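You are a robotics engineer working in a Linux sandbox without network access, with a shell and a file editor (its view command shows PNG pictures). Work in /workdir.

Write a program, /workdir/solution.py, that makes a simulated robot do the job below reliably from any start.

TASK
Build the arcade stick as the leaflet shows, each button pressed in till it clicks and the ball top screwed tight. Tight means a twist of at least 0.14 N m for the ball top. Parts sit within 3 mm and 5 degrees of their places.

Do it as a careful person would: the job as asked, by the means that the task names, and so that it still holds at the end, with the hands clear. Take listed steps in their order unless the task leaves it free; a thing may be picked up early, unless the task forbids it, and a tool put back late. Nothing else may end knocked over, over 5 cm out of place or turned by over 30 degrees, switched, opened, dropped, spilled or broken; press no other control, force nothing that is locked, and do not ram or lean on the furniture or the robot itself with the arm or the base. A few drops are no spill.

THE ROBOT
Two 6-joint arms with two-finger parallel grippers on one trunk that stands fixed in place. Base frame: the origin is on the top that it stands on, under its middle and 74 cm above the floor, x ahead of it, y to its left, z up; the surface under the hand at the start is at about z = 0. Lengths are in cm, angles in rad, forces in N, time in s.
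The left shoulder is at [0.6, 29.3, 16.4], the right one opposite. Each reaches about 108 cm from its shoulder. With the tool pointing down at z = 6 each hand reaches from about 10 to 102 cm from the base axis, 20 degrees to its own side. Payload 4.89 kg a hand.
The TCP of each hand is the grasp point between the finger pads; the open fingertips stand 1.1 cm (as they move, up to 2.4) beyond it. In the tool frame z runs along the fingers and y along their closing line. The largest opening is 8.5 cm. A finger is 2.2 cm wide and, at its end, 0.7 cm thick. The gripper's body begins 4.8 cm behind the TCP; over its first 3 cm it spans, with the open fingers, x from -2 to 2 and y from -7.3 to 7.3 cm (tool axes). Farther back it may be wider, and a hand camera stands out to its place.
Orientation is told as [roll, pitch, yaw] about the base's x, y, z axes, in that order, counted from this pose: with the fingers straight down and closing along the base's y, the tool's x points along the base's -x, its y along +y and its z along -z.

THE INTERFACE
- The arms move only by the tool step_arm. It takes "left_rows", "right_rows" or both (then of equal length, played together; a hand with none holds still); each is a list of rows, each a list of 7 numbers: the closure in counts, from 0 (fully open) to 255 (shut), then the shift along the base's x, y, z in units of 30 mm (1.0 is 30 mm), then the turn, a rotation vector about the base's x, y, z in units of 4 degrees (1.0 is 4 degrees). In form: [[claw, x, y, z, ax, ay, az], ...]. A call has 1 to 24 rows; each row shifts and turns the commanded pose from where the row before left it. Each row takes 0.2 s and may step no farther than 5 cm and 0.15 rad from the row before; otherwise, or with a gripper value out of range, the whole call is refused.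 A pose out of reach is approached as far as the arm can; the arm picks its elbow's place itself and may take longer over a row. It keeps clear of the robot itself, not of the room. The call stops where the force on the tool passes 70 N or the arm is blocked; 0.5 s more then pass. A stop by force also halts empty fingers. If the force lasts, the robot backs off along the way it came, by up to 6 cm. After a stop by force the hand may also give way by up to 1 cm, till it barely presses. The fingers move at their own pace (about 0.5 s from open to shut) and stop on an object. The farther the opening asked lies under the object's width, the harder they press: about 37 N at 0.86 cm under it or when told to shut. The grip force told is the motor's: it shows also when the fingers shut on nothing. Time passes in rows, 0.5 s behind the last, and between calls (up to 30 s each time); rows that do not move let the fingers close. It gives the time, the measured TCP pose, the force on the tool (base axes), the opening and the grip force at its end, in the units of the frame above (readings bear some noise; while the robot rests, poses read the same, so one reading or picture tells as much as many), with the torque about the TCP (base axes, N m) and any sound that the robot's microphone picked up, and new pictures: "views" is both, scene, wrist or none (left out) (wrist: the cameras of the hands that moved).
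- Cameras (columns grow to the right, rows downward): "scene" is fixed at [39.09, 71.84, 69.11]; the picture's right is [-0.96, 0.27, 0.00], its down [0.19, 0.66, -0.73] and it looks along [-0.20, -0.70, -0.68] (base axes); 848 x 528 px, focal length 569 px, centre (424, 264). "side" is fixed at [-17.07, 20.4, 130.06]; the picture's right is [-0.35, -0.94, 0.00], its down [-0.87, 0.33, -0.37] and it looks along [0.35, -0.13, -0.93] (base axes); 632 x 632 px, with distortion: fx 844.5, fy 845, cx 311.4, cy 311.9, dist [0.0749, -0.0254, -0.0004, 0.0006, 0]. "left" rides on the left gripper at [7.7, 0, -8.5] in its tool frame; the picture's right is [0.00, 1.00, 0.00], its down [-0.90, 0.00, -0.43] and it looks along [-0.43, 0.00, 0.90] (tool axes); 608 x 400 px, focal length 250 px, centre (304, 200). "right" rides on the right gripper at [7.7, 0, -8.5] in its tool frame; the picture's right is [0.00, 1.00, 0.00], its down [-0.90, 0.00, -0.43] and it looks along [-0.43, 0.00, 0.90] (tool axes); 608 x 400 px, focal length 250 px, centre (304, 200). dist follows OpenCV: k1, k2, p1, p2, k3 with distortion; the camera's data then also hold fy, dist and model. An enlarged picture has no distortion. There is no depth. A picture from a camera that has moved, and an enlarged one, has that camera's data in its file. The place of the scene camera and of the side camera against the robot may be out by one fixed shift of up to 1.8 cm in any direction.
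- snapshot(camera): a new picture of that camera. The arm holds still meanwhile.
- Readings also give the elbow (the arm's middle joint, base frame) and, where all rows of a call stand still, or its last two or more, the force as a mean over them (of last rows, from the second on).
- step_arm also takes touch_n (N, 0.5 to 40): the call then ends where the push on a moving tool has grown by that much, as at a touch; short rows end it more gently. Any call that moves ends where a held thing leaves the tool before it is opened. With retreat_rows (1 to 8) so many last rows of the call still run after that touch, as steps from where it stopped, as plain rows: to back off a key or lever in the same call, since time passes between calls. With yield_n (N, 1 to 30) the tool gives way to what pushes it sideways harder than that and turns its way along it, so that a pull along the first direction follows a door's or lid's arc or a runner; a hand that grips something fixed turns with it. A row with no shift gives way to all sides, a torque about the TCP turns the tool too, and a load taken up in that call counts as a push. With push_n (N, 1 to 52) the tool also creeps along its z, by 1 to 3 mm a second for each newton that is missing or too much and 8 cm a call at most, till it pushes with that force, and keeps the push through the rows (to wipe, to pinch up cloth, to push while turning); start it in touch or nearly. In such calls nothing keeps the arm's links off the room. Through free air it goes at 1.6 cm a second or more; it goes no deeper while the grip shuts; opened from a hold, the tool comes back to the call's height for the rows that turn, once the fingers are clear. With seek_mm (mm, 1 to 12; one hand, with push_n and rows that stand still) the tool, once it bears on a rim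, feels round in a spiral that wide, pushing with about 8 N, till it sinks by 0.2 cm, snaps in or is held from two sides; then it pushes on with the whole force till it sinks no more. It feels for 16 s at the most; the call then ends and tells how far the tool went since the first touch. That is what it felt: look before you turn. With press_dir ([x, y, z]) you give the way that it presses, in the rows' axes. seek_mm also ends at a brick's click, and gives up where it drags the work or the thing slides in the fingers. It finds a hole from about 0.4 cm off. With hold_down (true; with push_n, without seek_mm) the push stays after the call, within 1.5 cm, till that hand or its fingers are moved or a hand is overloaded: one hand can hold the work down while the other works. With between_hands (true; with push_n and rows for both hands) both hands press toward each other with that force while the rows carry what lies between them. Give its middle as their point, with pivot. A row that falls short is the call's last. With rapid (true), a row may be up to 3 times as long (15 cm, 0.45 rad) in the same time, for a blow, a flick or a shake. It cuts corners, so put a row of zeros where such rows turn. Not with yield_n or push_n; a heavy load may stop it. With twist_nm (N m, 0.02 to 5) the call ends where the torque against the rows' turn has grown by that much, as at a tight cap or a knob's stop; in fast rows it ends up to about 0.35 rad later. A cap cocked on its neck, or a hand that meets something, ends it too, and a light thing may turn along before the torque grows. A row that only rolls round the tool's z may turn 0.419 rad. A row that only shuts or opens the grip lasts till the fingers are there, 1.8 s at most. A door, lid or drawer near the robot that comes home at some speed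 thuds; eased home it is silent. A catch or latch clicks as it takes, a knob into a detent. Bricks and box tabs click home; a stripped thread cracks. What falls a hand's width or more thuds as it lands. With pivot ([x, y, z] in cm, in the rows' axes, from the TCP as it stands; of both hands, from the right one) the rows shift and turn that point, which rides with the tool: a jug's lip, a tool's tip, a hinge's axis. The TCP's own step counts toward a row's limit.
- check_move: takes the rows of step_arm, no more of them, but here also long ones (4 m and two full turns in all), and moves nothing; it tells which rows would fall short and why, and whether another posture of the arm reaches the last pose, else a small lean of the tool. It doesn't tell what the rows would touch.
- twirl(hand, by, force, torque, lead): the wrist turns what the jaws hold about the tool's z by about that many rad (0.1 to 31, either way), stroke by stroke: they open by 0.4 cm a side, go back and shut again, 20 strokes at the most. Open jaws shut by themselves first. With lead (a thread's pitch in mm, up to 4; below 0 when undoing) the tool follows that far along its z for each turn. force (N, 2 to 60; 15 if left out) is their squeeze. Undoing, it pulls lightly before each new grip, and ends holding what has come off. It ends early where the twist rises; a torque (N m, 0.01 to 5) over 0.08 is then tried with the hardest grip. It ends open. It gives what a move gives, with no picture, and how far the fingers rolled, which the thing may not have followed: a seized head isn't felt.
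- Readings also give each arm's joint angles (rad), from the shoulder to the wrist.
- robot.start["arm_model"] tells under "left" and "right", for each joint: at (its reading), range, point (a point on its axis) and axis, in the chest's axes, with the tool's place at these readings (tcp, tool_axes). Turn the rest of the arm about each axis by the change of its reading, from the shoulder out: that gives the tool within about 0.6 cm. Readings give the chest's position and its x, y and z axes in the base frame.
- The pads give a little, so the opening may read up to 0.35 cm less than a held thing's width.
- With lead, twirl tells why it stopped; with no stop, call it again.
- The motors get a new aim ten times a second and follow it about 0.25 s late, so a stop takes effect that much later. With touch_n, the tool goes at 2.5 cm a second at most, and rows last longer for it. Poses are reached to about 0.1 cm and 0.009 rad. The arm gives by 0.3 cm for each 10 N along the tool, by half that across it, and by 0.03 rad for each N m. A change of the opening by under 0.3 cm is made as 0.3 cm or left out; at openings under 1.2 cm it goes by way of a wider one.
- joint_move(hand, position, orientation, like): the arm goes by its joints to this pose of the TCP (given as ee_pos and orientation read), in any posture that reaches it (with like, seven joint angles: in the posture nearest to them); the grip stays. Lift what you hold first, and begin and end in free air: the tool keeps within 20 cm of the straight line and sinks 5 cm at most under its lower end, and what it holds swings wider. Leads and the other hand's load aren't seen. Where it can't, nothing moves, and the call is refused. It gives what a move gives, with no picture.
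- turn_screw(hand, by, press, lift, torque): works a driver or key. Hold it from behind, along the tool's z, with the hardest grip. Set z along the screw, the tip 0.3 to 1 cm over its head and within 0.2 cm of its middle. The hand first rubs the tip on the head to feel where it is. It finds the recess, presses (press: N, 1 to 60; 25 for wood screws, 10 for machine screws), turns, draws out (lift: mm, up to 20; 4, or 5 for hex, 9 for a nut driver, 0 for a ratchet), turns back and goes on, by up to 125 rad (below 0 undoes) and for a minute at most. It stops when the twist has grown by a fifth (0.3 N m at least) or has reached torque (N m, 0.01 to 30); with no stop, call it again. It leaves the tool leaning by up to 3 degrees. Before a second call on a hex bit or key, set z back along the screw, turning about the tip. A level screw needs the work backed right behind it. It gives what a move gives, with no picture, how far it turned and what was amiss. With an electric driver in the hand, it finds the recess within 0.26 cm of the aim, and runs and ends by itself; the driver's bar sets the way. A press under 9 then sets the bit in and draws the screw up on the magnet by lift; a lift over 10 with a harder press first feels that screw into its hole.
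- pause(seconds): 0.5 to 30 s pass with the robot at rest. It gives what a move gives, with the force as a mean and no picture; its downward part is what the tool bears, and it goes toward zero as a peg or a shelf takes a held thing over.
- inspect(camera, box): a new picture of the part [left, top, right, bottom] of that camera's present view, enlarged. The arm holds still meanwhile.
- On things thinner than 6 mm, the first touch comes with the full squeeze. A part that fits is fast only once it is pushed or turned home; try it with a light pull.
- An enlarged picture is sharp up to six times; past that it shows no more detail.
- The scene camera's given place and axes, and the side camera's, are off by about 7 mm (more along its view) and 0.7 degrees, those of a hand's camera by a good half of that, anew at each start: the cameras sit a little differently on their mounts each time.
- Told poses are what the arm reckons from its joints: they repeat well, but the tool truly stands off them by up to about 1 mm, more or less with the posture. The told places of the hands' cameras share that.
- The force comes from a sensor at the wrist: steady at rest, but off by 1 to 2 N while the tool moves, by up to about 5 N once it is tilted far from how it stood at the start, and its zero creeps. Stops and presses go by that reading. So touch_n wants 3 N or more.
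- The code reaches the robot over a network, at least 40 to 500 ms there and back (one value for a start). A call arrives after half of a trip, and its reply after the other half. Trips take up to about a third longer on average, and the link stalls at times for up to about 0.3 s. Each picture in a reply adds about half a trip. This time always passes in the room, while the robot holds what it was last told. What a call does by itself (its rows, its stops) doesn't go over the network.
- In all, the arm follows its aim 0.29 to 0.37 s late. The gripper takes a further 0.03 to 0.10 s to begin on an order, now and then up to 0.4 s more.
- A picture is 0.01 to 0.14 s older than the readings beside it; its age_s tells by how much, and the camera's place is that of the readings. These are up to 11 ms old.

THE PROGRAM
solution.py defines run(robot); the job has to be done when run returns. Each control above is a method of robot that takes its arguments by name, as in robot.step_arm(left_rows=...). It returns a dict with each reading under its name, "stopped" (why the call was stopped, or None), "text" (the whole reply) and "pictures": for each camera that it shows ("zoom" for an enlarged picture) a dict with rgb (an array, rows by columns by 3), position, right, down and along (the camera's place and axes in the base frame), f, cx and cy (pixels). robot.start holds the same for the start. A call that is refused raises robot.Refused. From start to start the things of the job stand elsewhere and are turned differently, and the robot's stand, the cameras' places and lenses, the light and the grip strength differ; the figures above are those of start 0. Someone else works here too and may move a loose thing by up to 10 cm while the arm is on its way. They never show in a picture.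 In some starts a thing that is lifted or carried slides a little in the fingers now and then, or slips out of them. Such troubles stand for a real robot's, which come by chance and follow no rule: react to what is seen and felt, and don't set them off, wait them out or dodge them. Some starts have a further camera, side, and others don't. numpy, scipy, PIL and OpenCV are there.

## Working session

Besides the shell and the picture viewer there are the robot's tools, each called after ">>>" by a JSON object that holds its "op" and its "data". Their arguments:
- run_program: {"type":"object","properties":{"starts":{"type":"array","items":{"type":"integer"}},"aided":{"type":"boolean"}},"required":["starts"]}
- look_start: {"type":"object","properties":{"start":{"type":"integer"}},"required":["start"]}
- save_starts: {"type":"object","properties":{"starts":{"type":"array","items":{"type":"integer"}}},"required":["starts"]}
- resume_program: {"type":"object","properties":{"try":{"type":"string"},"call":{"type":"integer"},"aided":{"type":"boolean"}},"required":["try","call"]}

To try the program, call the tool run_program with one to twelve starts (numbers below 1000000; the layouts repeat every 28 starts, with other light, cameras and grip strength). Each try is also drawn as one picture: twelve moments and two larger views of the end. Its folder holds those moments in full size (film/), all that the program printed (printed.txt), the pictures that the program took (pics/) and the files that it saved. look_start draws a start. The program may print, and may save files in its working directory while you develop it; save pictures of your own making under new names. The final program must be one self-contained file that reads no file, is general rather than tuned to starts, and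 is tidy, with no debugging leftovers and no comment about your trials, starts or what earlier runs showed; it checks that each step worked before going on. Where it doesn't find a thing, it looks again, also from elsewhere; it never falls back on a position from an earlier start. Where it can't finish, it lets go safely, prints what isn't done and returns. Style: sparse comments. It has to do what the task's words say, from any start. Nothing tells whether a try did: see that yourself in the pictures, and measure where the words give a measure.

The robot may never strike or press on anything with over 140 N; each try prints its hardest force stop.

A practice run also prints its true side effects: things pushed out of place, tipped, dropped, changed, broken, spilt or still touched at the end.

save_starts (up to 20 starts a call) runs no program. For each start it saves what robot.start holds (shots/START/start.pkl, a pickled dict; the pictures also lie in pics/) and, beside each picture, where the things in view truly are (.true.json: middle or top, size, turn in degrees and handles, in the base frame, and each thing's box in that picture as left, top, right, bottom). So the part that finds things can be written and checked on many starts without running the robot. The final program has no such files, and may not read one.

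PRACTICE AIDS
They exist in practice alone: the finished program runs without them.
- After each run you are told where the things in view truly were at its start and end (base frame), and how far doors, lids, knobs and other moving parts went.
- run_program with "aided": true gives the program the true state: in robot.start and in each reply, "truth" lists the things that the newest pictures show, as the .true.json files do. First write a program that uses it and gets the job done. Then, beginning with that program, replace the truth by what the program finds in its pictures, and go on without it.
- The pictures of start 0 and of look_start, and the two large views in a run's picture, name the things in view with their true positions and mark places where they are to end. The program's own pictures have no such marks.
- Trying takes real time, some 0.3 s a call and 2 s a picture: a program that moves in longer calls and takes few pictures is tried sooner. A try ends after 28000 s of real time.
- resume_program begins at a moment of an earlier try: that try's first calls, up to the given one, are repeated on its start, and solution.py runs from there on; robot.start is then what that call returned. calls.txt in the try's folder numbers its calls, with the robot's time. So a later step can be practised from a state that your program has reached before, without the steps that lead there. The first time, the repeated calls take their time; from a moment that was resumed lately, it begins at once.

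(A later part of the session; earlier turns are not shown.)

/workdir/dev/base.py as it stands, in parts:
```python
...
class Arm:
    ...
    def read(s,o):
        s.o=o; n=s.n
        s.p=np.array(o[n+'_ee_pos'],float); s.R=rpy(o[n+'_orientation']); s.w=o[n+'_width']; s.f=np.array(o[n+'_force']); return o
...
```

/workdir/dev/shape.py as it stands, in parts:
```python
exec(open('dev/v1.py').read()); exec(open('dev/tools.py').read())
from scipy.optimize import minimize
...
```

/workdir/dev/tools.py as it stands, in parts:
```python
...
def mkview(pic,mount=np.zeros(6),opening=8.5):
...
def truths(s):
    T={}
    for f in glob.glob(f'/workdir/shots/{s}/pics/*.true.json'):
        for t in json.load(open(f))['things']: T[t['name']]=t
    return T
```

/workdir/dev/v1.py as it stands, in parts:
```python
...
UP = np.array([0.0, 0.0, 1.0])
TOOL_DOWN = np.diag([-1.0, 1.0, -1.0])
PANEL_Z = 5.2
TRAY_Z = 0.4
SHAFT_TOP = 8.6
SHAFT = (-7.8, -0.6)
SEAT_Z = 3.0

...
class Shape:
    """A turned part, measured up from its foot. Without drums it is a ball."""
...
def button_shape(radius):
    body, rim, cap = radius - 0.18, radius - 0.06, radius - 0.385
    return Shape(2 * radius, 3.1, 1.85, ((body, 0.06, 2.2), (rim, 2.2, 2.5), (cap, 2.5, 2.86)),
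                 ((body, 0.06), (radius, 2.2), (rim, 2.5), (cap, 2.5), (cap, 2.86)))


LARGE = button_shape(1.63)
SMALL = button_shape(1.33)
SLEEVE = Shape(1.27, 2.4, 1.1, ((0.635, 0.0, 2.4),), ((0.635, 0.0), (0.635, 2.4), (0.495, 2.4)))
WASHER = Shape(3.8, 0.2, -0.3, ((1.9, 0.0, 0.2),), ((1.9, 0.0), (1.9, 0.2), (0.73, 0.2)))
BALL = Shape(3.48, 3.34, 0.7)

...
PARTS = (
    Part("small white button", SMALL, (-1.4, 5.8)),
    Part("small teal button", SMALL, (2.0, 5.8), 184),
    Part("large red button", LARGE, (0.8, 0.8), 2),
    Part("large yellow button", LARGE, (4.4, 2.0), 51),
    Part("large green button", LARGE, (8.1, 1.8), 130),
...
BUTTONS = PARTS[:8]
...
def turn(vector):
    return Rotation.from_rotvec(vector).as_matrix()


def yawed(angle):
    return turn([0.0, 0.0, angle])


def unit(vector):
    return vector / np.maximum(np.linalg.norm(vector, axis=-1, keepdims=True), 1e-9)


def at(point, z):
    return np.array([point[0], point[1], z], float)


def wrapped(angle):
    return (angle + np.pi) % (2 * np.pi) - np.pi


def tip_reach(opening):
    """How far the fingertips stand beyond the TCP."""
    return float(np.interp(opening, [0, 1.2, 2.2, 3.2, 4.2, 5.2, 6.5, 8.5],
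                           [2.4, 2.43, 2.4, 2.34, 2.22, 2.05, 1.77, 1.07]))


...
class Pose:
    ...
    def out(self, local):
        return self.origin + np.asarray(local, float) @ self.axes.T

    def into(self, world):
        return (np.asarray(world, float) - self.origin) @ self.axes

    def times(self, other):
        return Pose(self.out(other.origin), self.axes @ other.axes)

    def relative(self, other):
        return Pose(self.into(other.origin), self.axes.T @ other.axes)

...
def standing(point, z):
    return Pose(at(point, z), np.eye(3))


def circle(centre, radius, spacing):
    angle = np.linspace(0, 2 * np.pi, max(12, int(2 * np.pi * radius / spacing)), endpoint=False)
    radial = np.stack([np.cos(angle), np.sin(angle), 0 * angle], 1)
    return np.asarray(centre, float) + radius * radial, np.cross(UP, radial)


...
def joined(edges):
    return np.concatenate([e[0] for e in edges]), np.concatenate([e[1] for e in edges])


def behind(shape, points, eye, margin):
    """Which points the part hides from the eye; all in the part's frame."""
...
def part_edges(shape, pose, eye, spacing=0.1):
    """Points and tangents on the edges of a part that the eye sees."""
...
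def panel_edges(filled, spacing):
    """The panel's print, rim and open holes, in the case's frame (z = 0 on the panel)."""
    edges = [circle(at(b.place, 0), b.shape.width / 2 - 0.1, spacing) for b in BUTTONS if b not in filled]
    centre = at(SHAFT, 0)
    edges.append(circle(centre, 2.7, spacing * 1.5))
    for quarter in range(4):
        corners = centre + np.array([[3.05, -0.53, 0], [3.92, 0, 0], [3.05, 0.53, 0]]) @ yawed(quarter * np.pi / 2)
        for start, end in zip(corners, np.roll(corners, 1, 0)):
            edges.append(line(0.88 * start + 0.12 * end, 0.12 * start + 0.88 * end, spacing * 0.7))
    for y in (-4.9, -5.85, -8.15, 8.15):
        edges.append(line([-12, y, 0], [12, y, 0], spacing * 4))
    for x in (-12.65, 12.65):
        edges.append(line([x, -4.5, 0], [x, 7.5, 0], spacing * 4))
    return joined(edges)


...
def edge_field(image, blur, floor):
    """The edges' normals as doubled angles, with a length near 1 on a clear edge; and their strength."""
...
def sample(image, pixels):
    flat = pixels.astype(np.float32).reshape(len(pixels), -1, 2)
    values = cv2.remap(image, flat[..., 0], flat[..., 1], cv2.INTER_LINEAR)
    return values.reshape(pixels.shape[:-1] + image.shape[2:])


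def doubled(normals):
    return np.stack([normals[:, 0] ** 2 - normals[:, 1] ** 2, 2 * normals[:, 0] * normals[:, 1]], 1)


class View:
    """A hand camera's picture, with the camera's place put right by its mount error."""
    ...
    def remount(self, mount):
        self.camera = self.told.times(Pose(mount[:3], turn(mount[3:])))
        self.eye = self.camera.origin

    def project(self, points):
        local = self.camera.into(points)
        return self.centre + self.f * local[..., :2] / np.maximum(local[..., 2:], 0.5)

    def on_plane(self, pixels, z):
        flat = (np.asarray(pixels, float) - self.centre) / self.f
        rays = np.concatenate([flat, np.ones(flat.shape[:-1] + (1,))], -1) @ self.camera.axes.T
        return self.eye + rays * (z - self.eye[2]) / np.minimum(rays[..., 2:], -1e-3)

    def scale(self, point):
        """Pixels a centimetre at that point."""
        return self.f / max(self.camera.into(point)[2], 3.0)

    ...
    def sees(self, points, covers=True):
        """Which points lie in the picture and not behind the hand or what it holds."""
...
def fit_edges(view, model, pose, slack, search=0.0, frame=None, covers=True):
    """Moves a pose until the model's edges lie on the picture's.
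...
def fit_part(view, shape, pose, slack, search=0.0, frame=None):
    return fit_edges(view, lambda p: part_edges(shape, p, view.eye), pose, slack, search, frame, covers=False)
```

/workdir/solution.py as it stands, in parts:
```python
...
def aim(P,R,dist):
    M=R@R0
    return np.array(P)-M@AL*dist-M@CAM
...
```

```bash
cd /workdir; python3 - <<'E'
s=open('dev/v1.py').read()
s=s.replace("radius - 0.18, radius - 0.06, radius - 0.385","radius - 0.195, radius - 0.079, radius - 0.395")
s=s.replace("((body, 0.06, 2.2), (rim, 2.2, 2.5)","((body, 0.06, 2.15), (rim, 2.15, 2.5)").replace("(radius, 2.2), (rim","(radius, 2.15), (rim")
s=s.replace("button_shape(1.63)","button_shape(1.65)").replace("button_shape(1.33)","button_shape(1.35)")
s=s.replace("((1.9, 0.0, 0.2),), ((1.9, 0.0), (1.9, 0.2), (0.73, 0.2))","((1.87, 0.0, 0.2),), ((1.89, 0.0), (1.87, 0.2), (0.725, 0.2))")
s=s.replace("Shape(3.48, 3.34, 0.7)","Shape(3.45, 3.325, 0.7)").replace("b.shape.width / 2 - 0.1,","b.shape.width / 2 - 0.12,")
open('dev/v1.py','w').write(s)
E
cat > dev/v2.py <<'E'


def fit_case(view, pose, filled, slack, search=0.0):
    points, tangents = panel_edges(filled, 0.15)
    seated = [(b.shape, standing(b.place, SEAT_Z - PANEL_Z)) for b in BUTTONS if b in filled]

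    def model(case):
        eye = case.into(view.eye)
        edges = [(points, tangents)] + [part_edges(shape, place, eye, 0.5) for shape, place in seated]
        local, along = joined(edges)
        seen = local[:, 2] > -0.1
        for shape, place in seated:
            seen &= ~behind(shape, place.into(local), place.into(eye), -0.01)
        return case.out(local[seen]), along[seen] @ case.axes.T

    return fit_edges(view, model, pose, slack, search)


class Chart:
    """A picture redrawn as a level plane seen from above; rows run along x, columns along y."""

    def __init__(self, view, z, density):
        corners = view.on_plane(np.array([[0, 0], [1, 0], [0, 1], [1, 1]]) * view.rgb.shape[1::-1], z)
        low = np.maximum(corners[:, :2].min(0), BENCH[0])
        high = np.maximum(np.minimum(corners[:, :2].max(0), BENCH[1]), low + 5)
        x, y = np.meshgrid(*(np.arange(a, b, 1 / density) for a, b in zip(low, high)), indexing="ij")
        self.points = np.dstack([x, y, np.full_like(x, z)])
        self.density = density
        finer = view.scale(view.on_plane(np.array(view.rgb.shape[1::-1]) / 2, z)) / density
        self.rgb = sample(cv2.GaussianBlur(view.rgb, (0, 0), max(0.3, 0.35 * finer)), view.project(self.points))
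        seen = view.sees(self.points.reshape(-1, 3)).reshape(x.shape)
        self.seen = cv2.erode(seen.astype(np.uint8), np.ones((3, 3), np.uint8)) > 0

    def field(self, spread):
        return cv2.GaussianBlur(edge_field(self.rgb, 0.8, 0.012)[0] * self.seen[..., None], (0, 0), spread)

    def match(self, field, points, tangents):
        """How well an outline about each point of the chart lies on the edges."""
        cells = np.round(points[:, :2] * self.density).astype(int)
        half = np.abs(cells).max()
        stencil = np.zeros((2 * half + 1, 2 * half + 1, 2), np.float32)
        np.add.at(stencil, tuple((cells + half).T), doubled(tangents[:, :2] * [1, -1]) / len(points))
        return sum(cv2.filter2D(field[..., k], -1, stencil[..., k], borderType=cv2.BORDER_CONSTANT) for k in (0, 1))

    def mean(self, image, radius):
        half = int(np.ceil(radius * self.density))
        disc = (np.hypot(*np.mgrid[-half:half + 1, -half:half + 1]) <= radius * self.density).astype(np.float32)
        return cv2.filter2D(image.astype(np.float32), -1, disc / disc.sum())

    def peaks(self, score, least, count):
        score, found = np.where(self.seen, score, -1.0), []
        while len(found) < count and score.max() > least:
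            point = self.points[np.unravel_index(score.argmax(), score.shape)]
            found.append((float(score.max()), point))
            score[np.linalg.norm(self.points - point, axis=2) < 2.2] = -1
        return found


def search_case(view, filled):
    chart = Chart(view, PANEL_Z, 4)
    field = chart.field(0.9)
    points, tangents = panel_edges((), 0.25)
    guesses = []
    for angle in np.radians(np.arange(0, 360, 4)):
        axes = yawed(angle)
        score = chart.match(field, points @ axes.T, tangents @ axes.T)
        guesses.append((score.max(), Pose(chart.points[np.unravel_index(score.argmax(), score.shape)], axes)))
    guesses.sort(key=lambda guess: -guess[0])
    fits = [fit_case(view, pose, filled, [0.5, 0.5, 0.4, 0.005, 0.005, 0.04], 0.4) for _, pose in guesses[:4]]
    return max(fits, key=lambda fit: fit.quality * min(fit.count, 300))


def colour_share(rgb, part):
    """1 where a pixel has the part's colour."""
    hue, saturation, value = np.moveaxis(cv2.cvtColor(rgb.astype(np.float32) / 255, cv2.COLOR_RGB2HSV), -1, 0)
    if part.hue is None:
        return (saturation < 0.22) | (value < 0.2)
    near = np.abs((hue - part.hue + 180) % 360 - 180) < (11 if part.hue < 200 else 20)
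    return near & (saturation > (0.36 if part.hue > 100 else 0.42)) & (value > 0.1)


def spot(view, part, z=TRAY_Z, count=4):
    """Likely places of a part's middle, with their scores, the best first."""
    shape, radius = part.shape, part.shape.width / 2
    chart = Chart(view, z + (1.2 if shape is WASHER else 0.7 * shape.height), 8)
    colour = colour_share(chart.rgb, part) & chart.seen
    if shape is WASHER:
        field = chart.field(0.8)
        outer, inner = (chart.match(field, *circle((0, 0, 0), r, 0.1)) for r in (radius, 0.7))
        return chart.peaks((0.7 * outer + 0.3 * inner) * chart.mean(colour, radius), 0.15, count)
    if part.hue is None:
        light = (chart.rgb.max(2) if shape is SLEEVE else chart.rgb.min(2)).astype(np.uint8)
        ratio = (light + 8.0) / (cv2.medianBlur(light, 41 if shape is SLEEVE else 61) + 8.0)
        colour = colour * np.clip((0.85 - ratio) / 0.35 if shape is SLEEVE else (ratio - 1.05) / 0.3, 0, 1)
    core, near, far = (chart.mean(colour, r) for r in (0.8 * radius, radius + 1, radius + 2))
    around = (far * (radius + 2) ** 2 - near * (radius + 1) ** 2) / (2 * radius + 3)
    return chart.peaks(core - 2 * around + 0.2 * near, 0.2, count)


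def has_colour(view, part, pose):
    shape = part.shape
    inside = [circle(z * UP, 0.3 * shape.width, 0.2) for z in (0.5 * shape.height, 0.85 * shape.height)]
    pixels = view.project(pose.out(joined(inside)[0]))
    return colour_share(sample(view.rgb, pixels[None]), part).mean() > 0.4
E
sed -i 's/^SEAT_Z = 3.0/SEAT_Z = 3.0\nBENCH = ((2.0, -58.0), (48.0, 58.0))/' dev/v1.py
cat > dev/t_det.py <<'E'
for f in ('v1','v2','tools'): exec(open(f'dev/{f}.py').read())
import time
for s in range(28):
    T=truths(s); d=pickle.load(open(f'shots/{s}/start.pkl','rb')); out=''
    for c in ('left','right'):
        v=mkview(d['pictures'][c]); t0=time.time()
        f=search_case(v,()); t=T['arcade stick case']; t1=time.time()-t0
        out+=' |%s case %.1f %.0f q%.2f n%d'%(c[0],np.linalg.norm(f.pose.origin[:2]-t['centre'][:2]),np.degrees(wrapped(f.pose.yaw-np.radians(t['yaw']))),f.quality,f.count)
        if c=='right': parts=PARTS[2:8]
        else: parts=PARTS[:2]+PARTS[8:]
        for p in parts:
            P=np.array(T[p.name]['centre'])
            if not v.sees(P+np.array([[-1.5,0,0],[1.5,0,0]])).all(): continue
            k=spot(v,p); r=[i for i,(sc,q) in enumerate(k) if np.linalg.norm(q[:2]-P[:2])<1.5]
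            if r!=[0] or k[0][0]<0.4: out+=' %s:%s%s'%(p.name.split()[1],r,[round(a,2) for a,b in k])
    print(s,out)
print(t1)
E
python3 dev/t_det.py
```

```text
0  |l case 0.2 0 q0.89 n805 sleeve:[][1.15, 1.13, 1.13, 1.12] top:[1][1.11, 1.06, 0.27, 0.25] |r case 0.3 0 q0.88 n805 red:[1][1.07, 1.05, 0.35, 0.31] yellow:[0, 1][1.09, 0.28, 0.2]
1  |l case 0.4 -0 q1.00 n609 sleeve:[][1.14, 1.13, 1.13, 1.12] top:[1][1.1, 1.06, 0.28, 0.27] |r case 0.9 -0 q0.77 n672
2  |l case 0.7 -0 q0.55 n845 sleeve:[][1.15, 1.14, 1.14, 1.13] washer:[][0.53, 0.52, 0.5, 0.5] top:[1][1.11, 1.08, 0.3, 0.23] |r case 0.2 -0 q0.65 n845 red:[1][1.09, 1.08, 0.53, 0.4]
3  |l case 0.5 -0 q0.67 n415 sleeve:[][1.11, 1.0, 0.97, 0.97] top:[1][1.12, 1.06, 0.33, 0.23] |r case 1.1 0 q0.80 n572
4  |l case 0.5 1 q0.88 n805 sleeve:[][1.15, 1.13, 1.13, 1.13] top:[1][1.11, 1.07, 0.28, 0.23] |r case 0.3 0 q0.55 n733
5  |l case 0.8 -0 q0.76 n609 sleeve:[][1.14, 1.13, 1.11, 1.1] top:[1][1.11, 1.06, 0.44, 0.25] |r case 0.7 -0 q0.90 n773 red:[1][1.1, 1.06, 0.57, 0.22]
6  |l case 0.4 -0 q0.97 n810 sleeve:[][1.13, 1.11, 1.11, 1.11] top:[1][1.12, 1.08, 0.38, 0.33] |r case 0.7 -0 q0.68 n753 blue:[0, 1][1.09, 0.27]
7  |l case 7.7 -90 q0.12 n721 |r case 0.3 0 q0.92 n429 red:[1][1.11, 1.08, 0.65, 0.32]
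8  |l case 0.1 -0 q0.70 n641 sleeve:[][1.15, 1.14, 1.14, 1.14] washer:[3][0.55, 0.54, 0.53, 0.53] top:[1][1.12, 1.07, 0.5, 0.35] |r case 0.4 -1 q0.68 n647
9  |l case 0.4 -0 q0.93 n307 top:[1][1.1, 0.99, 0.34, 0.27] |r case 0.5 -0 q0.50 n771 red:[1][1.1, 0.93, 0.31, 0.27]
10  |l case 0.4 -0 q1.00 n579 top:[1][1.1, 1.07, 0.32, 0.32] |r case 0.7 0 q0.86 n470
11  |l case 0.6 0 q0.82 n728 sleeve:[][1.15, 1.15, 1.14, 1.13] top:[1][1.11, 1.06, 0.26, 0.2] |r case 0.1 -0 q0.92 n810
12  |l case 0.4 0 q0.94 n533 sleeve:[][1.14, 1.11, 0.98, 0.94] top:[1][1.1, 1.06, 0.4, 0.28] |r case 0.4 0 q0.93 n476
13  |l case 0.3 -0 q0.98 n604 sleeve:[][1.15, 1.14, 1.13, 1.12] top:[1][1.11, 1.06, 0.28, 0.27] |r case 0.2 -0 q0.97 n495
14  |l case 0.3 -0 q0.60 n845 sleeve:[][1.15, 1.15, 1.14, 1.14] washer:[][0.59, 0.58, 0.57, 0.57] top:[1][1.12, 1.07, 0.38, 0.26] |r case 0.1 -0 q0.71 n825
15  |l case 0.5 1 q0.95 n775 sleeve:[][1.15, 1.15, 1.13, 1.13] top:[1][1.1, 1.07, 0.36, 0.28] |r case 3.7 1 q0.37 n305
16  |l case 0.3 -0 q0.96 n765 sleeve:[][1.15, 1.13, 1.12, 1.11] top:[1][1.1, 1.06, 0.28, 0.28] |r case 0.5 -0 q0.92 n845 red:[1][1.09, 1.03, 0.56, 0.26] orange:[0, 3][1.09, 0.41, 0.38, 0.2]
17  |l case 0.4 0 q0.64 n451 sleeve:[][1.15, 1.14, 1.12, 1.07] top:[1][1.12, 1.08, 0.59, 0.4] |r case 0.7 -0 q0.56 n646
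18  |l case 0.3 1 q0.95 n582 sleeve:[][1.15, 1.14, 1.14, 1.13] top:[1][1.11, 1.08, 0.39, 0.29] |r case 0.3 0 q0.68 n561 red:[1][1.09, 1.09, 0.31, 0.29] blue:[0, 2][1.09, 0.24, 0.23]
19  |l case 0.7 0 q0.97 n659 sleeve:[][1.14, 1.14, 1.13, 1.13] top:[1][1.11, 1.05, 0.26, 0.24] |r case 0.4 -0 q0.69 n697
20  |l case 0.7 -0 q0.91 n560 teal:[][1.08] top:[1][1.11, 1.07, 0.3, 0.26] |r case 0.1 -0 q0.90 n672
21  |l case 0.2 0 q0.64 n432 sleeve:[][1.1, 1.05, 1.01, 0.91] top:[1][1.1, 1.09, 0.28] |r case 0.3 0 q0.92 n625
22  |l case 0.4 -1 q0.98 n697 sleeve:[][1.13, 1.12, 1.11, 1.1] top:[1][1.1, 1.03, 0.59, 0.31] |r case 0.5 -1 q0.81 n773
23  |l case 0.3 1 q0.99 n638 sleeve:[][1.15, 1.14, 1.14, 1.13] top:[1][1.11, 1.07, 0.38, 0.27] |r case 0.1 -0 q0.64 n593 red:[1][1.11, 1.08, 0.37, 0.33]
24  |l case 1.0 -0 q0.96 n825 sleeve:[][1.13, 1.13, 1.13, 1.11] washer:[][0.51, 0.51, 0.5, 0.49] top:[1][1.09, 1.04, 0.38, 0.29] |r case 0.7 -0 q0.85 n701
25  |l case 0.3 0 q0.95 n767 sleeve:[][1.14, 1.14, 1.13, 1.13] top:[1][1.11, 1.06, 0.39, 0.25] |r case 0.7 -0 q0.70 n792 red:[1][1.12, 1.08, 0.54, 0.31]
26  |l case 0.3 -0 q0.57 n654 sleeve:[][1.16, 1.14, 1.14, 1.14] top:[1][1.11, 1.08, 0.25, 0.22] |r case 0.7 -0 q0.60 n427
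27  |l case 0.3 -0 q0.93 n789 top:[1][1.08, 1.02, 0.29, 0.28] |r case 0.6 -0 q0.91 n754
0.7213971614837646
```

```bash
cd /workdir; python3 - <<'E'
s=open('dev/v2.py').read()
s=s.replace('''def spot(view, part, z=TRAY_Z, count=4):
    """Likely places of a part's middle, with their scores, the best first."""
    shape, radius = part.shape, part.shape.width / 2
    chart = Chart(view, z + (1.2 if shape is WASHER else 0.7 * shape.height), 8)
''','''def over_case(view, case, points, margin=0.0):
    """Which points lie on the panel as the camera sees them."""
    local = case.into(view.on_plane(view.project(points), PANEL_Z))
    return (np.abs(local[..., :2]) < np.array([13.0, 8.5]) + margin).all(-1)


def spot(view, part, case, z=TRAY_Z, count=4):
    """Likely places of a part's middle, with their scores, the best first."""
    shape, radius = part.shape, part.shape.width / 2
    chart = Chart(view, z + (1.2 if shape is WASHER else 0.7 * shape.height), 8)
    chart.seen &= over_case(view, case, chart.points) == (z >= PANEL_Z)
''')
open('dev/v2.py','w').write(s)
E
cat > dev/c1.py <<'E'


# ---------------------------------------------------------------- the hands

class Setback(Exception):
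    """A step did not work out."""


class Hand:
    def __init__(self, robot, side):
        self.robot, self.side = robot, side
        self.sign = 1 if side == "left" else -1
        self.base = np.array(robot.start["arm_model"][side]["point"][0][:2], float)
        self.mount = np.zeros(6)
        self.calibrated = False
        self.claw = 0
        self.note(robot.start)
        self.aim, self.lean = self.position, self.measured_lean
        first = View(robot.start["pictures"][side], self.mount, None, self.opening)
        self.lens, self.f, self.size = self.tool.relative(first.told), first.f, np.array(first.rgb.shape[1::-1])

    def note(self, reply):
        self.reply = reply
        self.position = np.array(reply[self.side + "_ee_pos"], float)
        self.measured_lean = Rotation.from_euler("xyz", reply[self.side + "_orientation"]).as_matrix()
        self.opening = float(reply[self.side + "_width"])
        self.force = np.array(reply[self.side + "_force"], float)
        return reply

    @property
    def tool(self):
        return Pose(self.position, self.measured_lean @ TOOL_DOWN)

    @property
    def yaw(self):
        return Pose(self.aim, self.lean).yaw

    def resync(self):
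        self.aim, self.lean = self.position, self.measured_lean

    def rows_to(self, target, lean, stride):
        shift = np.asarray(target, float) - self.aim
        spin = Rotation.from_matrix(lean @ self.lean.T).as_rotvec()
        count = max(1, int(np.ceil(max(np.linalg.norm(shift) / stride, np.linalg.norm(spin) / 0.14))))
        return [[self.claw] + (shift / count / 3).tolist() + (spin / count / np.radians(4)).tolist()] * count

    def play(self, rows, **options):
        """Plays rows; tells why they stopped, or None."""
        self.heard = ""
        for first in range(0, len(rows), 24):
            reply = self.note(self.robot.step_arm(**{self.side + "_rows": rows[first:first + 24]}, **options))
            self.heard += " ".join(text for text in reply["text"].splitlines() if text.startswith("heard"))
            if reply["stopped"]:
                return reply["stopped"]
        return None

    def move(self, target, lean=None, stride=4.0, **options):
        """Goes straight to a pose; tells whether it got there."""
        target, lean = np.asarray(target, float), self.lean if lean is None else lean
        stopped = self.play(self.rows_to(target, lean, stride), **options)
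        miss = self.position - target
        far = np.linalg.norm(miss) > 0.25
        self.aim = self.position if stopped or far else target + 0.6 * miss
        askew = Rotation.from_matrix(self.measured_lean @ lean.T).magnitude() > 0.015
        self.lean = self.measured_lean if askew else lean
        return not stopped and np.linalg.norm(miss) < 0.6

    def go(self, target, lean=None, stride=4.0):
        if not (self.move(target, lean, stride) or self.move(target, lean, stride / 2)):
            raise Setback("the %s arm was held up on its way" % self.side)

    def lower(self, z, force=5.0, stride=0.3, over=None):
        """Goes down until it touches; tells whether it reached that height."""
        return self.move(at(self.aim if over is None else over, z), stride=stride, touch_n=force)

    def rise(self, z):
        if self.aim[2] < z:
            self.move(at(self.aim, z), stride=2.0)

    def travel(self, target, lean=None, clear=0.0):
        """Goes up to the clear height, across and down."""
        self.rise(clear)
        if target[2] < clear and np.linalg.norm(target[:2] - self.aim[:2]) > 0.5:
            self.go(at(target, clear), lean)
        self.go(target, lean)

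    def set_opening(self, opening):
        self.claw = int(round(np.clip((8.5 - opening) * 30.2, 0, 255)))

    def grip(self, opening):
        self.set_opening(opening)
        self.play([[self.claw, 0, 0, 0, 0, 0, 0]])

    def can_reach(self, point):
        return 24.5 < np.linalg.norm(point[:2] - self.base) < 95

    def look(self, points=None, margin=1.0):
        """A new picture: all of the view, or enlarged to show the points with a margin around them."""
        if points is None:
            picture = self.robot.snapshot(camera=self.side)["pictures"][self.side]
        else:
            local = self.tool.times(self.lens).times(Pose(self.mount[:3], turn(self.mount[3:]))).into(
                np.reshape(points, (-1, 3)))
            depth = np.maximum(local[:, 2:], 3.0)
            low, high = (self.size / 2 + self.f * (local[:, :2] + m) / depth for m in (-margin, margin))
            low, high = low.min(0), high.max(0)
            span = self.size * np.clip(((high - low) / self.size).max(), 1 / 6, 0.95)
            corner = np.clip((low + high - span) / 2, 0, self.size - span)
            box = np.round([*corner, *(corner + span)]).astype(int).tolist()
            picture = self.robot.inspect(camera=self.side, box=box)["pictures"]["zoom"]
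        return View(picture, self.mount, self.tool, self.opening)


# ---------------------------------------------------------------- the job

TIGHT = (1.0, 1.0, 0.0, 0.0, 0.0, 0.03)


class Builder:
    def __init__(self, robot):
        self.robot = robot
        self.hands = [Hand(robot, "left"), Hand(robot, "right")]
        self.hand = None
        self.case = None
        self.done = []
        self.places = {}

    def park(self, hand):
        hand.rise(20)
        hand.go(at((np.clip(hand.aim[0], 26, 34), hand.aim[1]), max(hand.aim[2], 30)), np.eye(3))
        hand.go([20, 29 * hand.sign, 60], np.eye(3))

    def use(self, hand):
        if hand is not self.hand:
            self.park(self.hands[hand is self.hands[0]])
            self.hand = hand
            if hand.aim[2] > 45:
                hand.go([30, 15 * hand.sign, 36], np.eye(3))
        if not hand.calibrated:
            self.calibrate()

    def hand_for(self, point):
        for hand in [self.hand] + self.hands:
            if hand.can_reach(point):
                return hand
        return max(self.hands, key=lambda hand: np.linalg.norm(point[:2] - hand.base))

    def view_from(self, point, z, yaw=0.0):
        """Brings the camera over a point, with the hand at that height."""
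        lean = yawed(yaw)
        target = at(point, z) + lean @ [7.7 - 0.2 * (z + 8.5 - point[2]), 0, 0]
        target[0] = min(target[0], 37.0)
        away = target[:2] - self.hand.base
        target[:2] = self.hand.base + unit(away) * np.clip(np.linalg.norm(away), 25, 92)
        self.hand.travel(target, lean, min(z, 14))

    # ---- the case

    def find_case(self):
        first = self.case.origin if self.case else np.array([25.0, 0.0, PANEL_Z])
        for shift, yaw in ((0, 0.0), (-14, 0.5), (14, -0.5), (0, 1.2)):
            self.view_from(first + [0, shift, 0], 26, yaw)
            view = self.hand.look()
            fit = search_case(view, self.done)
            if fit.quality > 0.45 and fit.count > 150:
                self.case = Pose(at(view.on_plane(view.project(fit.pose.origin), PANEL_Z), PANEL_Z), yawed(fit.pose.yaw))
                return view
        raise Setback("the case was not found")

    def calibrate(self):
        """Works out how the camera really sits on the hand, from the panel seen from several sides."""
        hand = self.hand
        hand.set_opening(8.5)
        for _ in range(3):
            self.find_case()
            middle, shots = self.case.out([1.0, 0.5, 0]), []
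            for shift, z, yaw in ((5, 19, 0.0), (0, 13, -1.4), (-4, 12, 0.0), (0, 13, 1.4)):
                self.view_from(middle + [0, shift, 0], z, yaw)
                view = hand.look(self.case.out([[9, 3, 0], [9, -3, 0], [0, 6.5, 0], [0, -4, 0], [-8, 0, 0]]))
                fit = fit_case(view, self.case, self.done, [1, 1, 1, 0.02, 0.02, 0.03], 1.3)
                if fit.quality > 0.45:
                    shots.append((view, fit.matches))
            if len(shots) < 4:
                continue

            def misfit(values):
                case = Pose(at(values[6:8], PANEL_Z), yawed(values[8]))
                errors = [values[:3] * 0.05, values[3:6] * 5]
                for view, (local, pixels, normals, weight) in shots:
                    view.remount(values[:6])
                    offsets = ((view.project(case.out(local)) - pixels) * normals).sum(1)
                    errors.append(offsets * weight / view.scale(case.origin))
                return np.concatenate(errors)

            guess = np.r_[hand.mount, self.case.origin[:2], self.case.yaw]
            best = least_squares(misfit, guess, loss="soft_l1", f_scale=0.03, x_scale="jac")
            self.rms = np.sqrt(np.mean(best.fun ** 2))
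            if self.rms < 0.05:
                hand.mount, hand.calibrated = best.x[:6], True
                self.case = Pose(at(best.x[6:8], PANEL_Z), yawed(best.x[8]))
                return
        raise Setback("the %s camera could not be calibrated" % hand.side)

    def follow_case(self, view):
        """Updates the case's pose from a close picture; tells whether it was found near its last place."""
        for search in (0.0, 1.0):
            fit = fit_case(view, self.case, self.done, [0.5, 0.5, 0.02, 0, 0, 0.01 + 0.04 * search], search)
            if fit.quality > 0.55 and fit.count > 60:
                self.case = fit.pose
                return True
        return False

    # ---- finding and taking a part

    def note_places(self, view):
        for part in PARTS:
            if part not in self.done:
                for score, point in spot(view, part, self.case, count=1):
                    self.places.setdefault(part, point)

    def identify(self, view, part, middle):
        shape = part.shape
        supports = {WASHER: (1.6, TRAY_Z, 0.0), BALL: (0.7, TRAY_Z, 0.0)}.get(shape, (TRAY_Z, 0.0))
        fits = []
        for z in supports:
            point = view.on_plane(view.project(middle), z + 0.7 * shape.height)
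            fits.append(fit_part(view, shape, standing(point, z), [1, 1, 0, 0, 0, 0], 1.2))
        fit = max(fits, key=lambda f: f.quality + 0.1 * (f is fits[0]))
        if fit.quality < 0.55 or not has_colour(view, part, fit.pose):
            return None
        if shape is BALL:
            rival = fit_part(view, LARGE, standing(fit.pose.origin, TRAY_Z), [1, 1, 0.3, 0, 0, 0], 1.2)
            if rival.quality > fit.quality - 0.15:
                return None
        return fit.pose

    def locate(self, part):
        hand = self.hand
        last = self.places.get(part)
        stations = ([(last, 16)] if last is not None else []) + [
            (np.array([26.0, self.case.origin[1] + shift, 2.0]), 26) for shift in (22, -22, 0)]
        for point, z in stations:
            self.view_from(point, z)
            view = hand.look()
            for score, middle in spot(view, part, self.case):
                pose = self.identify(hand.look(middle, 3.0), part, middle)
                if pose:
                    self.places[part] = pose.origin
                    return pose
        raise Setback("the %s was not found" % part.name)

    def grip_yaw(self, part, pose, opening):
        """The turn of the hand that keeps the fingers clearest of what stands around."""
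        tips = pose.origin[2] + part.shape.tips_at
        best = []
        for yaw in np.arange(-1.5, 1.51, 0.15):
            room = 0.7
            for height, depth, thick in ((0, 1.1, 0.75), (1.0, 1.0, 1.5), (3.3, 2.0, 2.6)):
                corners = [(x, side * (opening / 2 + y), 0) for x in (-depth, 0, depth) for y in (0, thick)
                           for side in (-1, 1)]
                corners = pose.origin + np.array(corners) @ yawed(yaw).T
                if tips + height < PANEL_Z + 0.2:
                    room = min(room, (np.abs(self.case.into(corners)[:, :2]) - [13, 8.5]).max(1).min())
                for other, place in self.places.items():
                    if other is not part and other not in self.done and tips + height < 1.0 + max(other.shape.height, 1.2):
                        room = min(room, np.linalg.norm(corners[:, :2] - place[:2], axis=1).min() - other.shape.width / 2)
            best.append((room - 0.15 * abs(yaw), yaw))
        return max(best)[1]

    def take(self, part):
        """Picks the part up; gives its pose in the tool's frame."""
        shape = part.shape
        if part in self.places:
            self.use(self.hand_for(self.places[part]))
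        pose = self.locate(part)
        self.use(self.hand_for(pose.origin))
        hand, opening = self.hand, shape.width + 0.9
        lean = yawed(self.grip_yaw(part, pose, opening))
        hand.set_opening(opening)
        hand.travel(at(pose.origin, 5.8 + tip_reach(opening)), lean, 13)
        view = hand.look(pose.out([[0, 0, 0], [0, 0, shape.height]]), shape.width / 2 + 0.8)
        fit = fit_part(view, shape, pose, [0.5, 0.5, 0, 0, 0, 0], 0.8)
        if fit.quality < 0.5:
            raise Setback("the %s is not where it was" % part.name)
        pose = fit.pose
        hand.go(at(pose.origin, hand.aim[2] - 0.6))
        if not hand.lower(pose.origin[2] + shape.tips_at + tip_reach(shape.width), stride=0.5, over=pose.origin):
            raise Setback("the fingers met something beside the %s" % part.name)
        hand.grip(shape.width - 1.0)
        if abs(hand.opening - shape.width) > 0.4:
            hand.grip(opening)
            raise Setback("the grip missed the %s" % part.name)
        held = hand.tool.relative(pose)
        held.origin[1] = 0.0
        hand.rise(hand.aim[2] + 10.0 - pose.origin[2])
        return held

    # ---- fitting a part

    def check_hold(self, part, held):
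        """Measures how the part sits between the fingers."""
        hand, shape = self.hand, part.shape
        if hand.opening < shape.width - 0.45:
            raise Setback("the %s slipped out of the fingers" % part.name)
        pose = hand.tool.times(held)
        view = hand.look(pose.out([[0, 0, 0], [0, 0, shape.height]]), shape.width / 2 + 0.5)
        fit = fit_part(view, shape, pose, [0.2, 0.1, 0.05, 0.0, 0.02, 0.0], 0.4, hand.tool.axes)
        if fit.quality < 0.45:
            raise Setback("the %s is not seen in the fingers" % part.name)
        return hand.tool.relative(fit.pose)

    def bring(self, held, foot):
        """Where the TCP goes to bring the held part's foot to a point."""
        return foot - self.hand.tool.axes @ held.origin

    def line_up(self, part, held, entry):
        """Brings the part's foot just over its place, whose mouth lies at that height."""
        hand = self.hand
        for _ in range(3):
            place = self.case.out(at(part.place, 0))
            aside = hand.lean @ [1.5, 0, 0]
            hand.travel(self.bring(held, at(place + aside, max(entry + 1.2, 7.7))), clear=self.bring(held, 10 * UP)[2])
            held = self.check_hold(part, held)
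            view = hand.look(place, 4.2)
            view.covers = [(part.shape, hand.tool.times(held))]
            if self.follow_case(view):
                place = self.case.out(at(part.place, 0))
                hand.go(self.bring(held, at(place, max(entry + 0.9, 6.6))))
                return held, place
            self.find_case()
        raise Setback("the place of the %s was not found" % part.name)

    def slide_on(self, part, held, entry, depth):
        """Lowers the part into or onto its place until its foot is at that depth."""
        hand = self.hand
        for attempt in range(4):
            held, place = self.line_up(part, held, entry)
            target = self.bring(held, at(place, depth))
            hand.go(self.bring(held, at(place, entry + 0.4)))
            if hand.lower(target[2], 8.0, 0.15, target) or hand.position[2] < target[2] + 0.2:
                return held
            hand.rise(self.bring(held, (entry + 1.2) * UP)[2])
        raise Setback("the %s would not go into place" % part.name)

    def press(self, part):
        hand = self.hand
        place = self.case.out(at(part.place, 0))
        home = SEAT_Z + part.shape.height + tip_reach(0)
        hand.rise(home + 2.2)
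        hand.grip(0)
        for force in (20, 32, 40):
            hand.lower(home - 1.5, force, 0.2, place)
            if "snap" in hand.heard:
                hand.rise(home + 3)
                return
        hand.rise(home + 3)
        raise Setback("the %s did not click" % part.name)

    def fit(self, part):
        held = self.take(part)
        hand, shape = self.hand, part.shape
        if part in BUTTONS:
            self.slide_on(part, held, PANEL_Z, 4.45)
            hand.grip(shape.width + 0.7)
            self.press(part)
        elif shape is BALL:
            self.screw(part, held)
        else:
            self.slide_on(part, held, SHAFT_TOP, PANEL_Z + 0.1 - min(shape.tips_at, 0))
            hand.grip(shape.width + 0.8)
        hand.rise(14)
        self.done.append(part)

    def screw(self, part, held):
        hand = self.hand
        held, place = self.line_up(part, held, SHAFT_TOP)
        hand.lower(self.bring(held, 7.4 * UP)[2], 5, 0.1, self.bring(held, place))
        for _ in range(3):
            hand.note(self.robot.twirl(hand=hand.side, by=31, force=15, torque=0.2, lead=1.0))
            if "20 strokes" not in hand.reply["text"] and hand.reply["stopped"]:
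                break
        hand.resync()
        hand.set_opening(4.4)

    def build(self):
        self.use(self.hands[1])
        for shift in (22, -22):
            self.view_from(np.array([26.0, self.case.origin[1] + shift, 2.0]), 26)
            self.note_places(self.hand.look())
        for part in PARTS:
            for attempt in range(3):
                try:
                    self.fit(part)
                    break
                except Setback as setback:
                    print(setback)
                    if "into place" in str(setback) or "seen in" in str(setback):
                        return
            else:
                return


def run(robot):
    Builder(robot).build()
E
cat > dev/dbg.py <<'E'


# ---- practice only
import functools, time as _time, pickle as _pickle
np.set_printoptions(precision=2, suppress=True, linewidth=200)
_log = open("log.txt", "w")
_state = {"depth": 0, "pic": 0, "truth": {}, "t": 0, "call": 0}
def _say(*a):
    _log.write("%3d %4.0f " % (_state["call"], _state["t"]) + " " * _state["depth"] + " ".join(str(x) for x in a) + "\n"); _log.flush()
def _fmt(x):
    if isinstance(x, Pose): return "P(%s ax%s yaw%.1f)" % (x.origin, x.axes[:, 2].round(3).tolist(), np.degrees(x.yaw))
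    if isinstance(x, Fit): return "%s q%.2f n%d" % (_fmt(x.pose), x.quality, x.count)
    if isinstance(x, Part): return x.name
    if isinstance(x, Shape): return "w%.1f" % x.width
    if isinstance(x, View): return "v%d" % getattr(x, "n", -1)
    if isinstance(x, Hand): return x.side
    if isinstance(x, (tuple, list)): return "(" + ", ".join(_fmt(y) for y in x) + ")"
    if isinstance(x, float): return "%.2f" % x
    return str(x)
class _Robot:
    def __init__(s, r): s._r = r; s.start = r.start; s.Refused = r.Refused
    def __getattr__(s, k):
        f = getattr(s._r, k)
        def call(**kw):
            o = f(**kw); _state["call"] += 1; _state["t"] = o.get("t", _state["t"])
            for t in o.get("truth", []) or []: _state["truth"][t["name"]] = t
            if k in ("inspect", "snapshot"): return o
            extra = [l[:260] for l in o["text"].split("\n") if not l.startswith(("left_", "right_", "chest", "t:", "left joints", "right joints"))]
            extra = [l.split(";")[0].replace("the force on the tool changed by as much as was asked", "touch") if l.startswith("stopped in") else l for l in extra]
            side = kw.get("hand") or ("left" if "left_rows" in kw else "right")
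            opts = {a: b for a, b in kw.items() if not a.endswith("_rows")}
            if (extra or opts) and side + "_ee_pos" in o: _say(k, opts, o[side + "_ee_pos"], "F", o[side + "_force"], "w", o[side + "_width"], "g", o[side + "_gripper_force"], extra)
            elif extra: _say(k, extra)
            return o
        return call
def _wrap(cls, name, after=None):
    f = getattr(cls, name)
    @functools.wraps(f)
    def g(s, *a, **k):
        _say(">", name, *[_fmt(x) for x in a if isinstance(x, (Part, Hand))]); _state["depth"] += 1
        try: r = f(s, *a, **k)
        except Setback as e:
            _say("SETBACK", e); raise
        finally: _state["depth"] -= 1
        if r is not None or after: _say("<", name, _fmt(r), after(s, *a) if after else "")
        return r
    setattr(cls, name, g)
def _tr(s, p=None, *a):
    t = _state["truth"].get(p.name if isinstance(p, Part) else "arcade stick case")
    return "TRUE %s tilt %s z%s yaw %s" % (t["centre"], t["tilt"], t["foot_top_z"], t["yaw"]) if t else ""
for _n, _f in list(vars(Builder).items()):
    if callable(_f) and _n not in ("__init__", "view_from", "bring", "hand_for", "use", "note_places", "identify", "follow_case", "clearance", "seat", "obstacles", "reachable", "tool_for"):
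        _wrap(Builder, _n, {"calibrate": lambda s: "%s rms %.3f %s %s" % (s.hand.mount * [1, 1, 1, 100, 100, 100], getattr(s, "rms", 0), _fmt(s.case), _tr(s)), "locate": _tr, "check_hold": _tr, "fit": _tr}.get(_n))
_look = Hand.look
def _look2(s, *a, **k):
    v = _look(s, *a, **k); _state["pic"] += 1; v.n = _state["pic"]; v.drawn = 0
    cv2.imwrite("v%03d.png" % v.n, v.rgb[..., ::-1])
    _pickle.dump(dict(f=v.f, centre=v.centre, told=(v.told.origin, v.told.axes), mount=s.mount, tool=(v.tool.origin, v.tool.axes), opening=v.opening, truth=dict(_state["truth"]), call=_state["call"]), open("v%03d.pkl" % v.n, "wb"))
    return v
Hand.look = _look2
_fit_edges = fit_edges
def fit_edges(view, model, pose, slack, search=0.0, *a, **k):
    r = _fit_edges(view, model, pose, slack, search, *a, **k)
    _say("fit", _fmt(view), _fmt(r), "d", r.pose.origin - pose.origin)
    return r
_run = run
def run(robot):
    _run(_Robot(robot))
E
cat > dev/mk.sh <<'E'
cd /workdir; cat dev/v1.py dev/v2.py dev/c1.py > dev/clean.py
if [ "$1" = clean ]; then cp dev/clean.py solution.py; else cat dev/clean.py dev/dbg.py $1 > solution.py; fi
python3 -m py_compile solution.py; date
E
sh dev/mk.sh
```

```text
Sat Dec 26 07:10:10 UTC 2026
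```

>>> {"op": "run_program", "data": {"starts": [0], "aided": true}}

```text
start 0: the program ran to its end; ended at 101 s after 62 calls; force stops 0; side effects: none; picture: runs/008_start0/film.png
truly, at the start (base frame, cm): arcade stick case middle [26.9, 6.9, 4.3], turned -91.0 degrees; shaft sleeve middle [28.7, 40.6, 1.6], turned -168.0 degrees; dust washer middle [25.0, 32.8, 1.7], turned -90.0 degrees; large red button middle [31.4, -19.0, 1.9], turned -88.0 degrees; large yellow button middle [31.5, -24.6, 1.9], turned -88.0 degrees; large green button middle [25.4, -13.5, 1.9], turned -88.0 degrees; large blue button middle [25.7, -24.7, 1.9], turned -88.0 degrees; large orange button middle [25.6, -19.1, 1.9], turned -88.0 degrees; large purple button middle [31.2, -13.4, 1.9], turned -88.0 degrees; small white button middle [31.0, 30.0, 1.9], turned -90.0 degrees; small teal button middle [23.3, 37.9, 1.9], turned -88.0 degrees; ball top middle [25.0, 27.6, 2.3], turned -90.0 degrees; game board middle [58.0, 23.0, 58.6], turned -90.0 degrees; arcade stick leaflet middle [52.7, 15.5, 13.3], turned -86.0 degrees; heat sink middle [58.0, 25.0, 58.5], turned -90.0 degrees; button tray middle [28.8, -19.0, 1.5], turned -88.0 degrees
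truly, at the end (base frame, cm): arcade stick case middle [26.9, 6.9, 4.3], turned -91.0 degrees; shaft sleeve middle [28.7, 40.6, 1.6], turned -168.0 degrees; dust washer middle [25.0, 32.8, 1.7], turned -90.0 degrees; large red button middle [31.4, -19.0, 1.9], turned -88.0 degrees; large yellow button middle [31.5, -24.6, 1.9], turned -88.0 degrees; large green button middle [25.4, -13.5, 1.9], turned -88.0 degrees; large blue button middle [25.7, -24.7, 1.9], turned -88.0 degrees; large orange button middle [25.6, -19.1, 1.9], turned -88.0 degrees; large purple button middle [31.2, -13.4, 1.9], turned -88.0 degrees; small white button middle [32.8, 8.2, 4.6], turned -89.0 degrees; small teal button middle [23.3, 37.9, 1.9], turned -88.0 degrees; ball top middle [25.0, 27.6, 2.3], turned -90.0 degrees; lever tray middle [28.0, 33.0, 1.5], turned -90.0 degrees; yellow cloth middle [29.0, 58.6, 1.6], its own corners [[26.5, 65.5, 0.1], [21.4, 57.2, 0.1], [34.4, 46.7, 0.1], [38.4, 64.5, 0.1]], 34% lying open; arcade stick leaflet middle [52.7, 15.5, 13.3], turned -86.0 degrees; heat sink middle [58.0, 25.0, 58.5], turned -90.0 degrees
the right arm was held up on its way
the right arm was held up on its way
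the right arm was held up on its way
```

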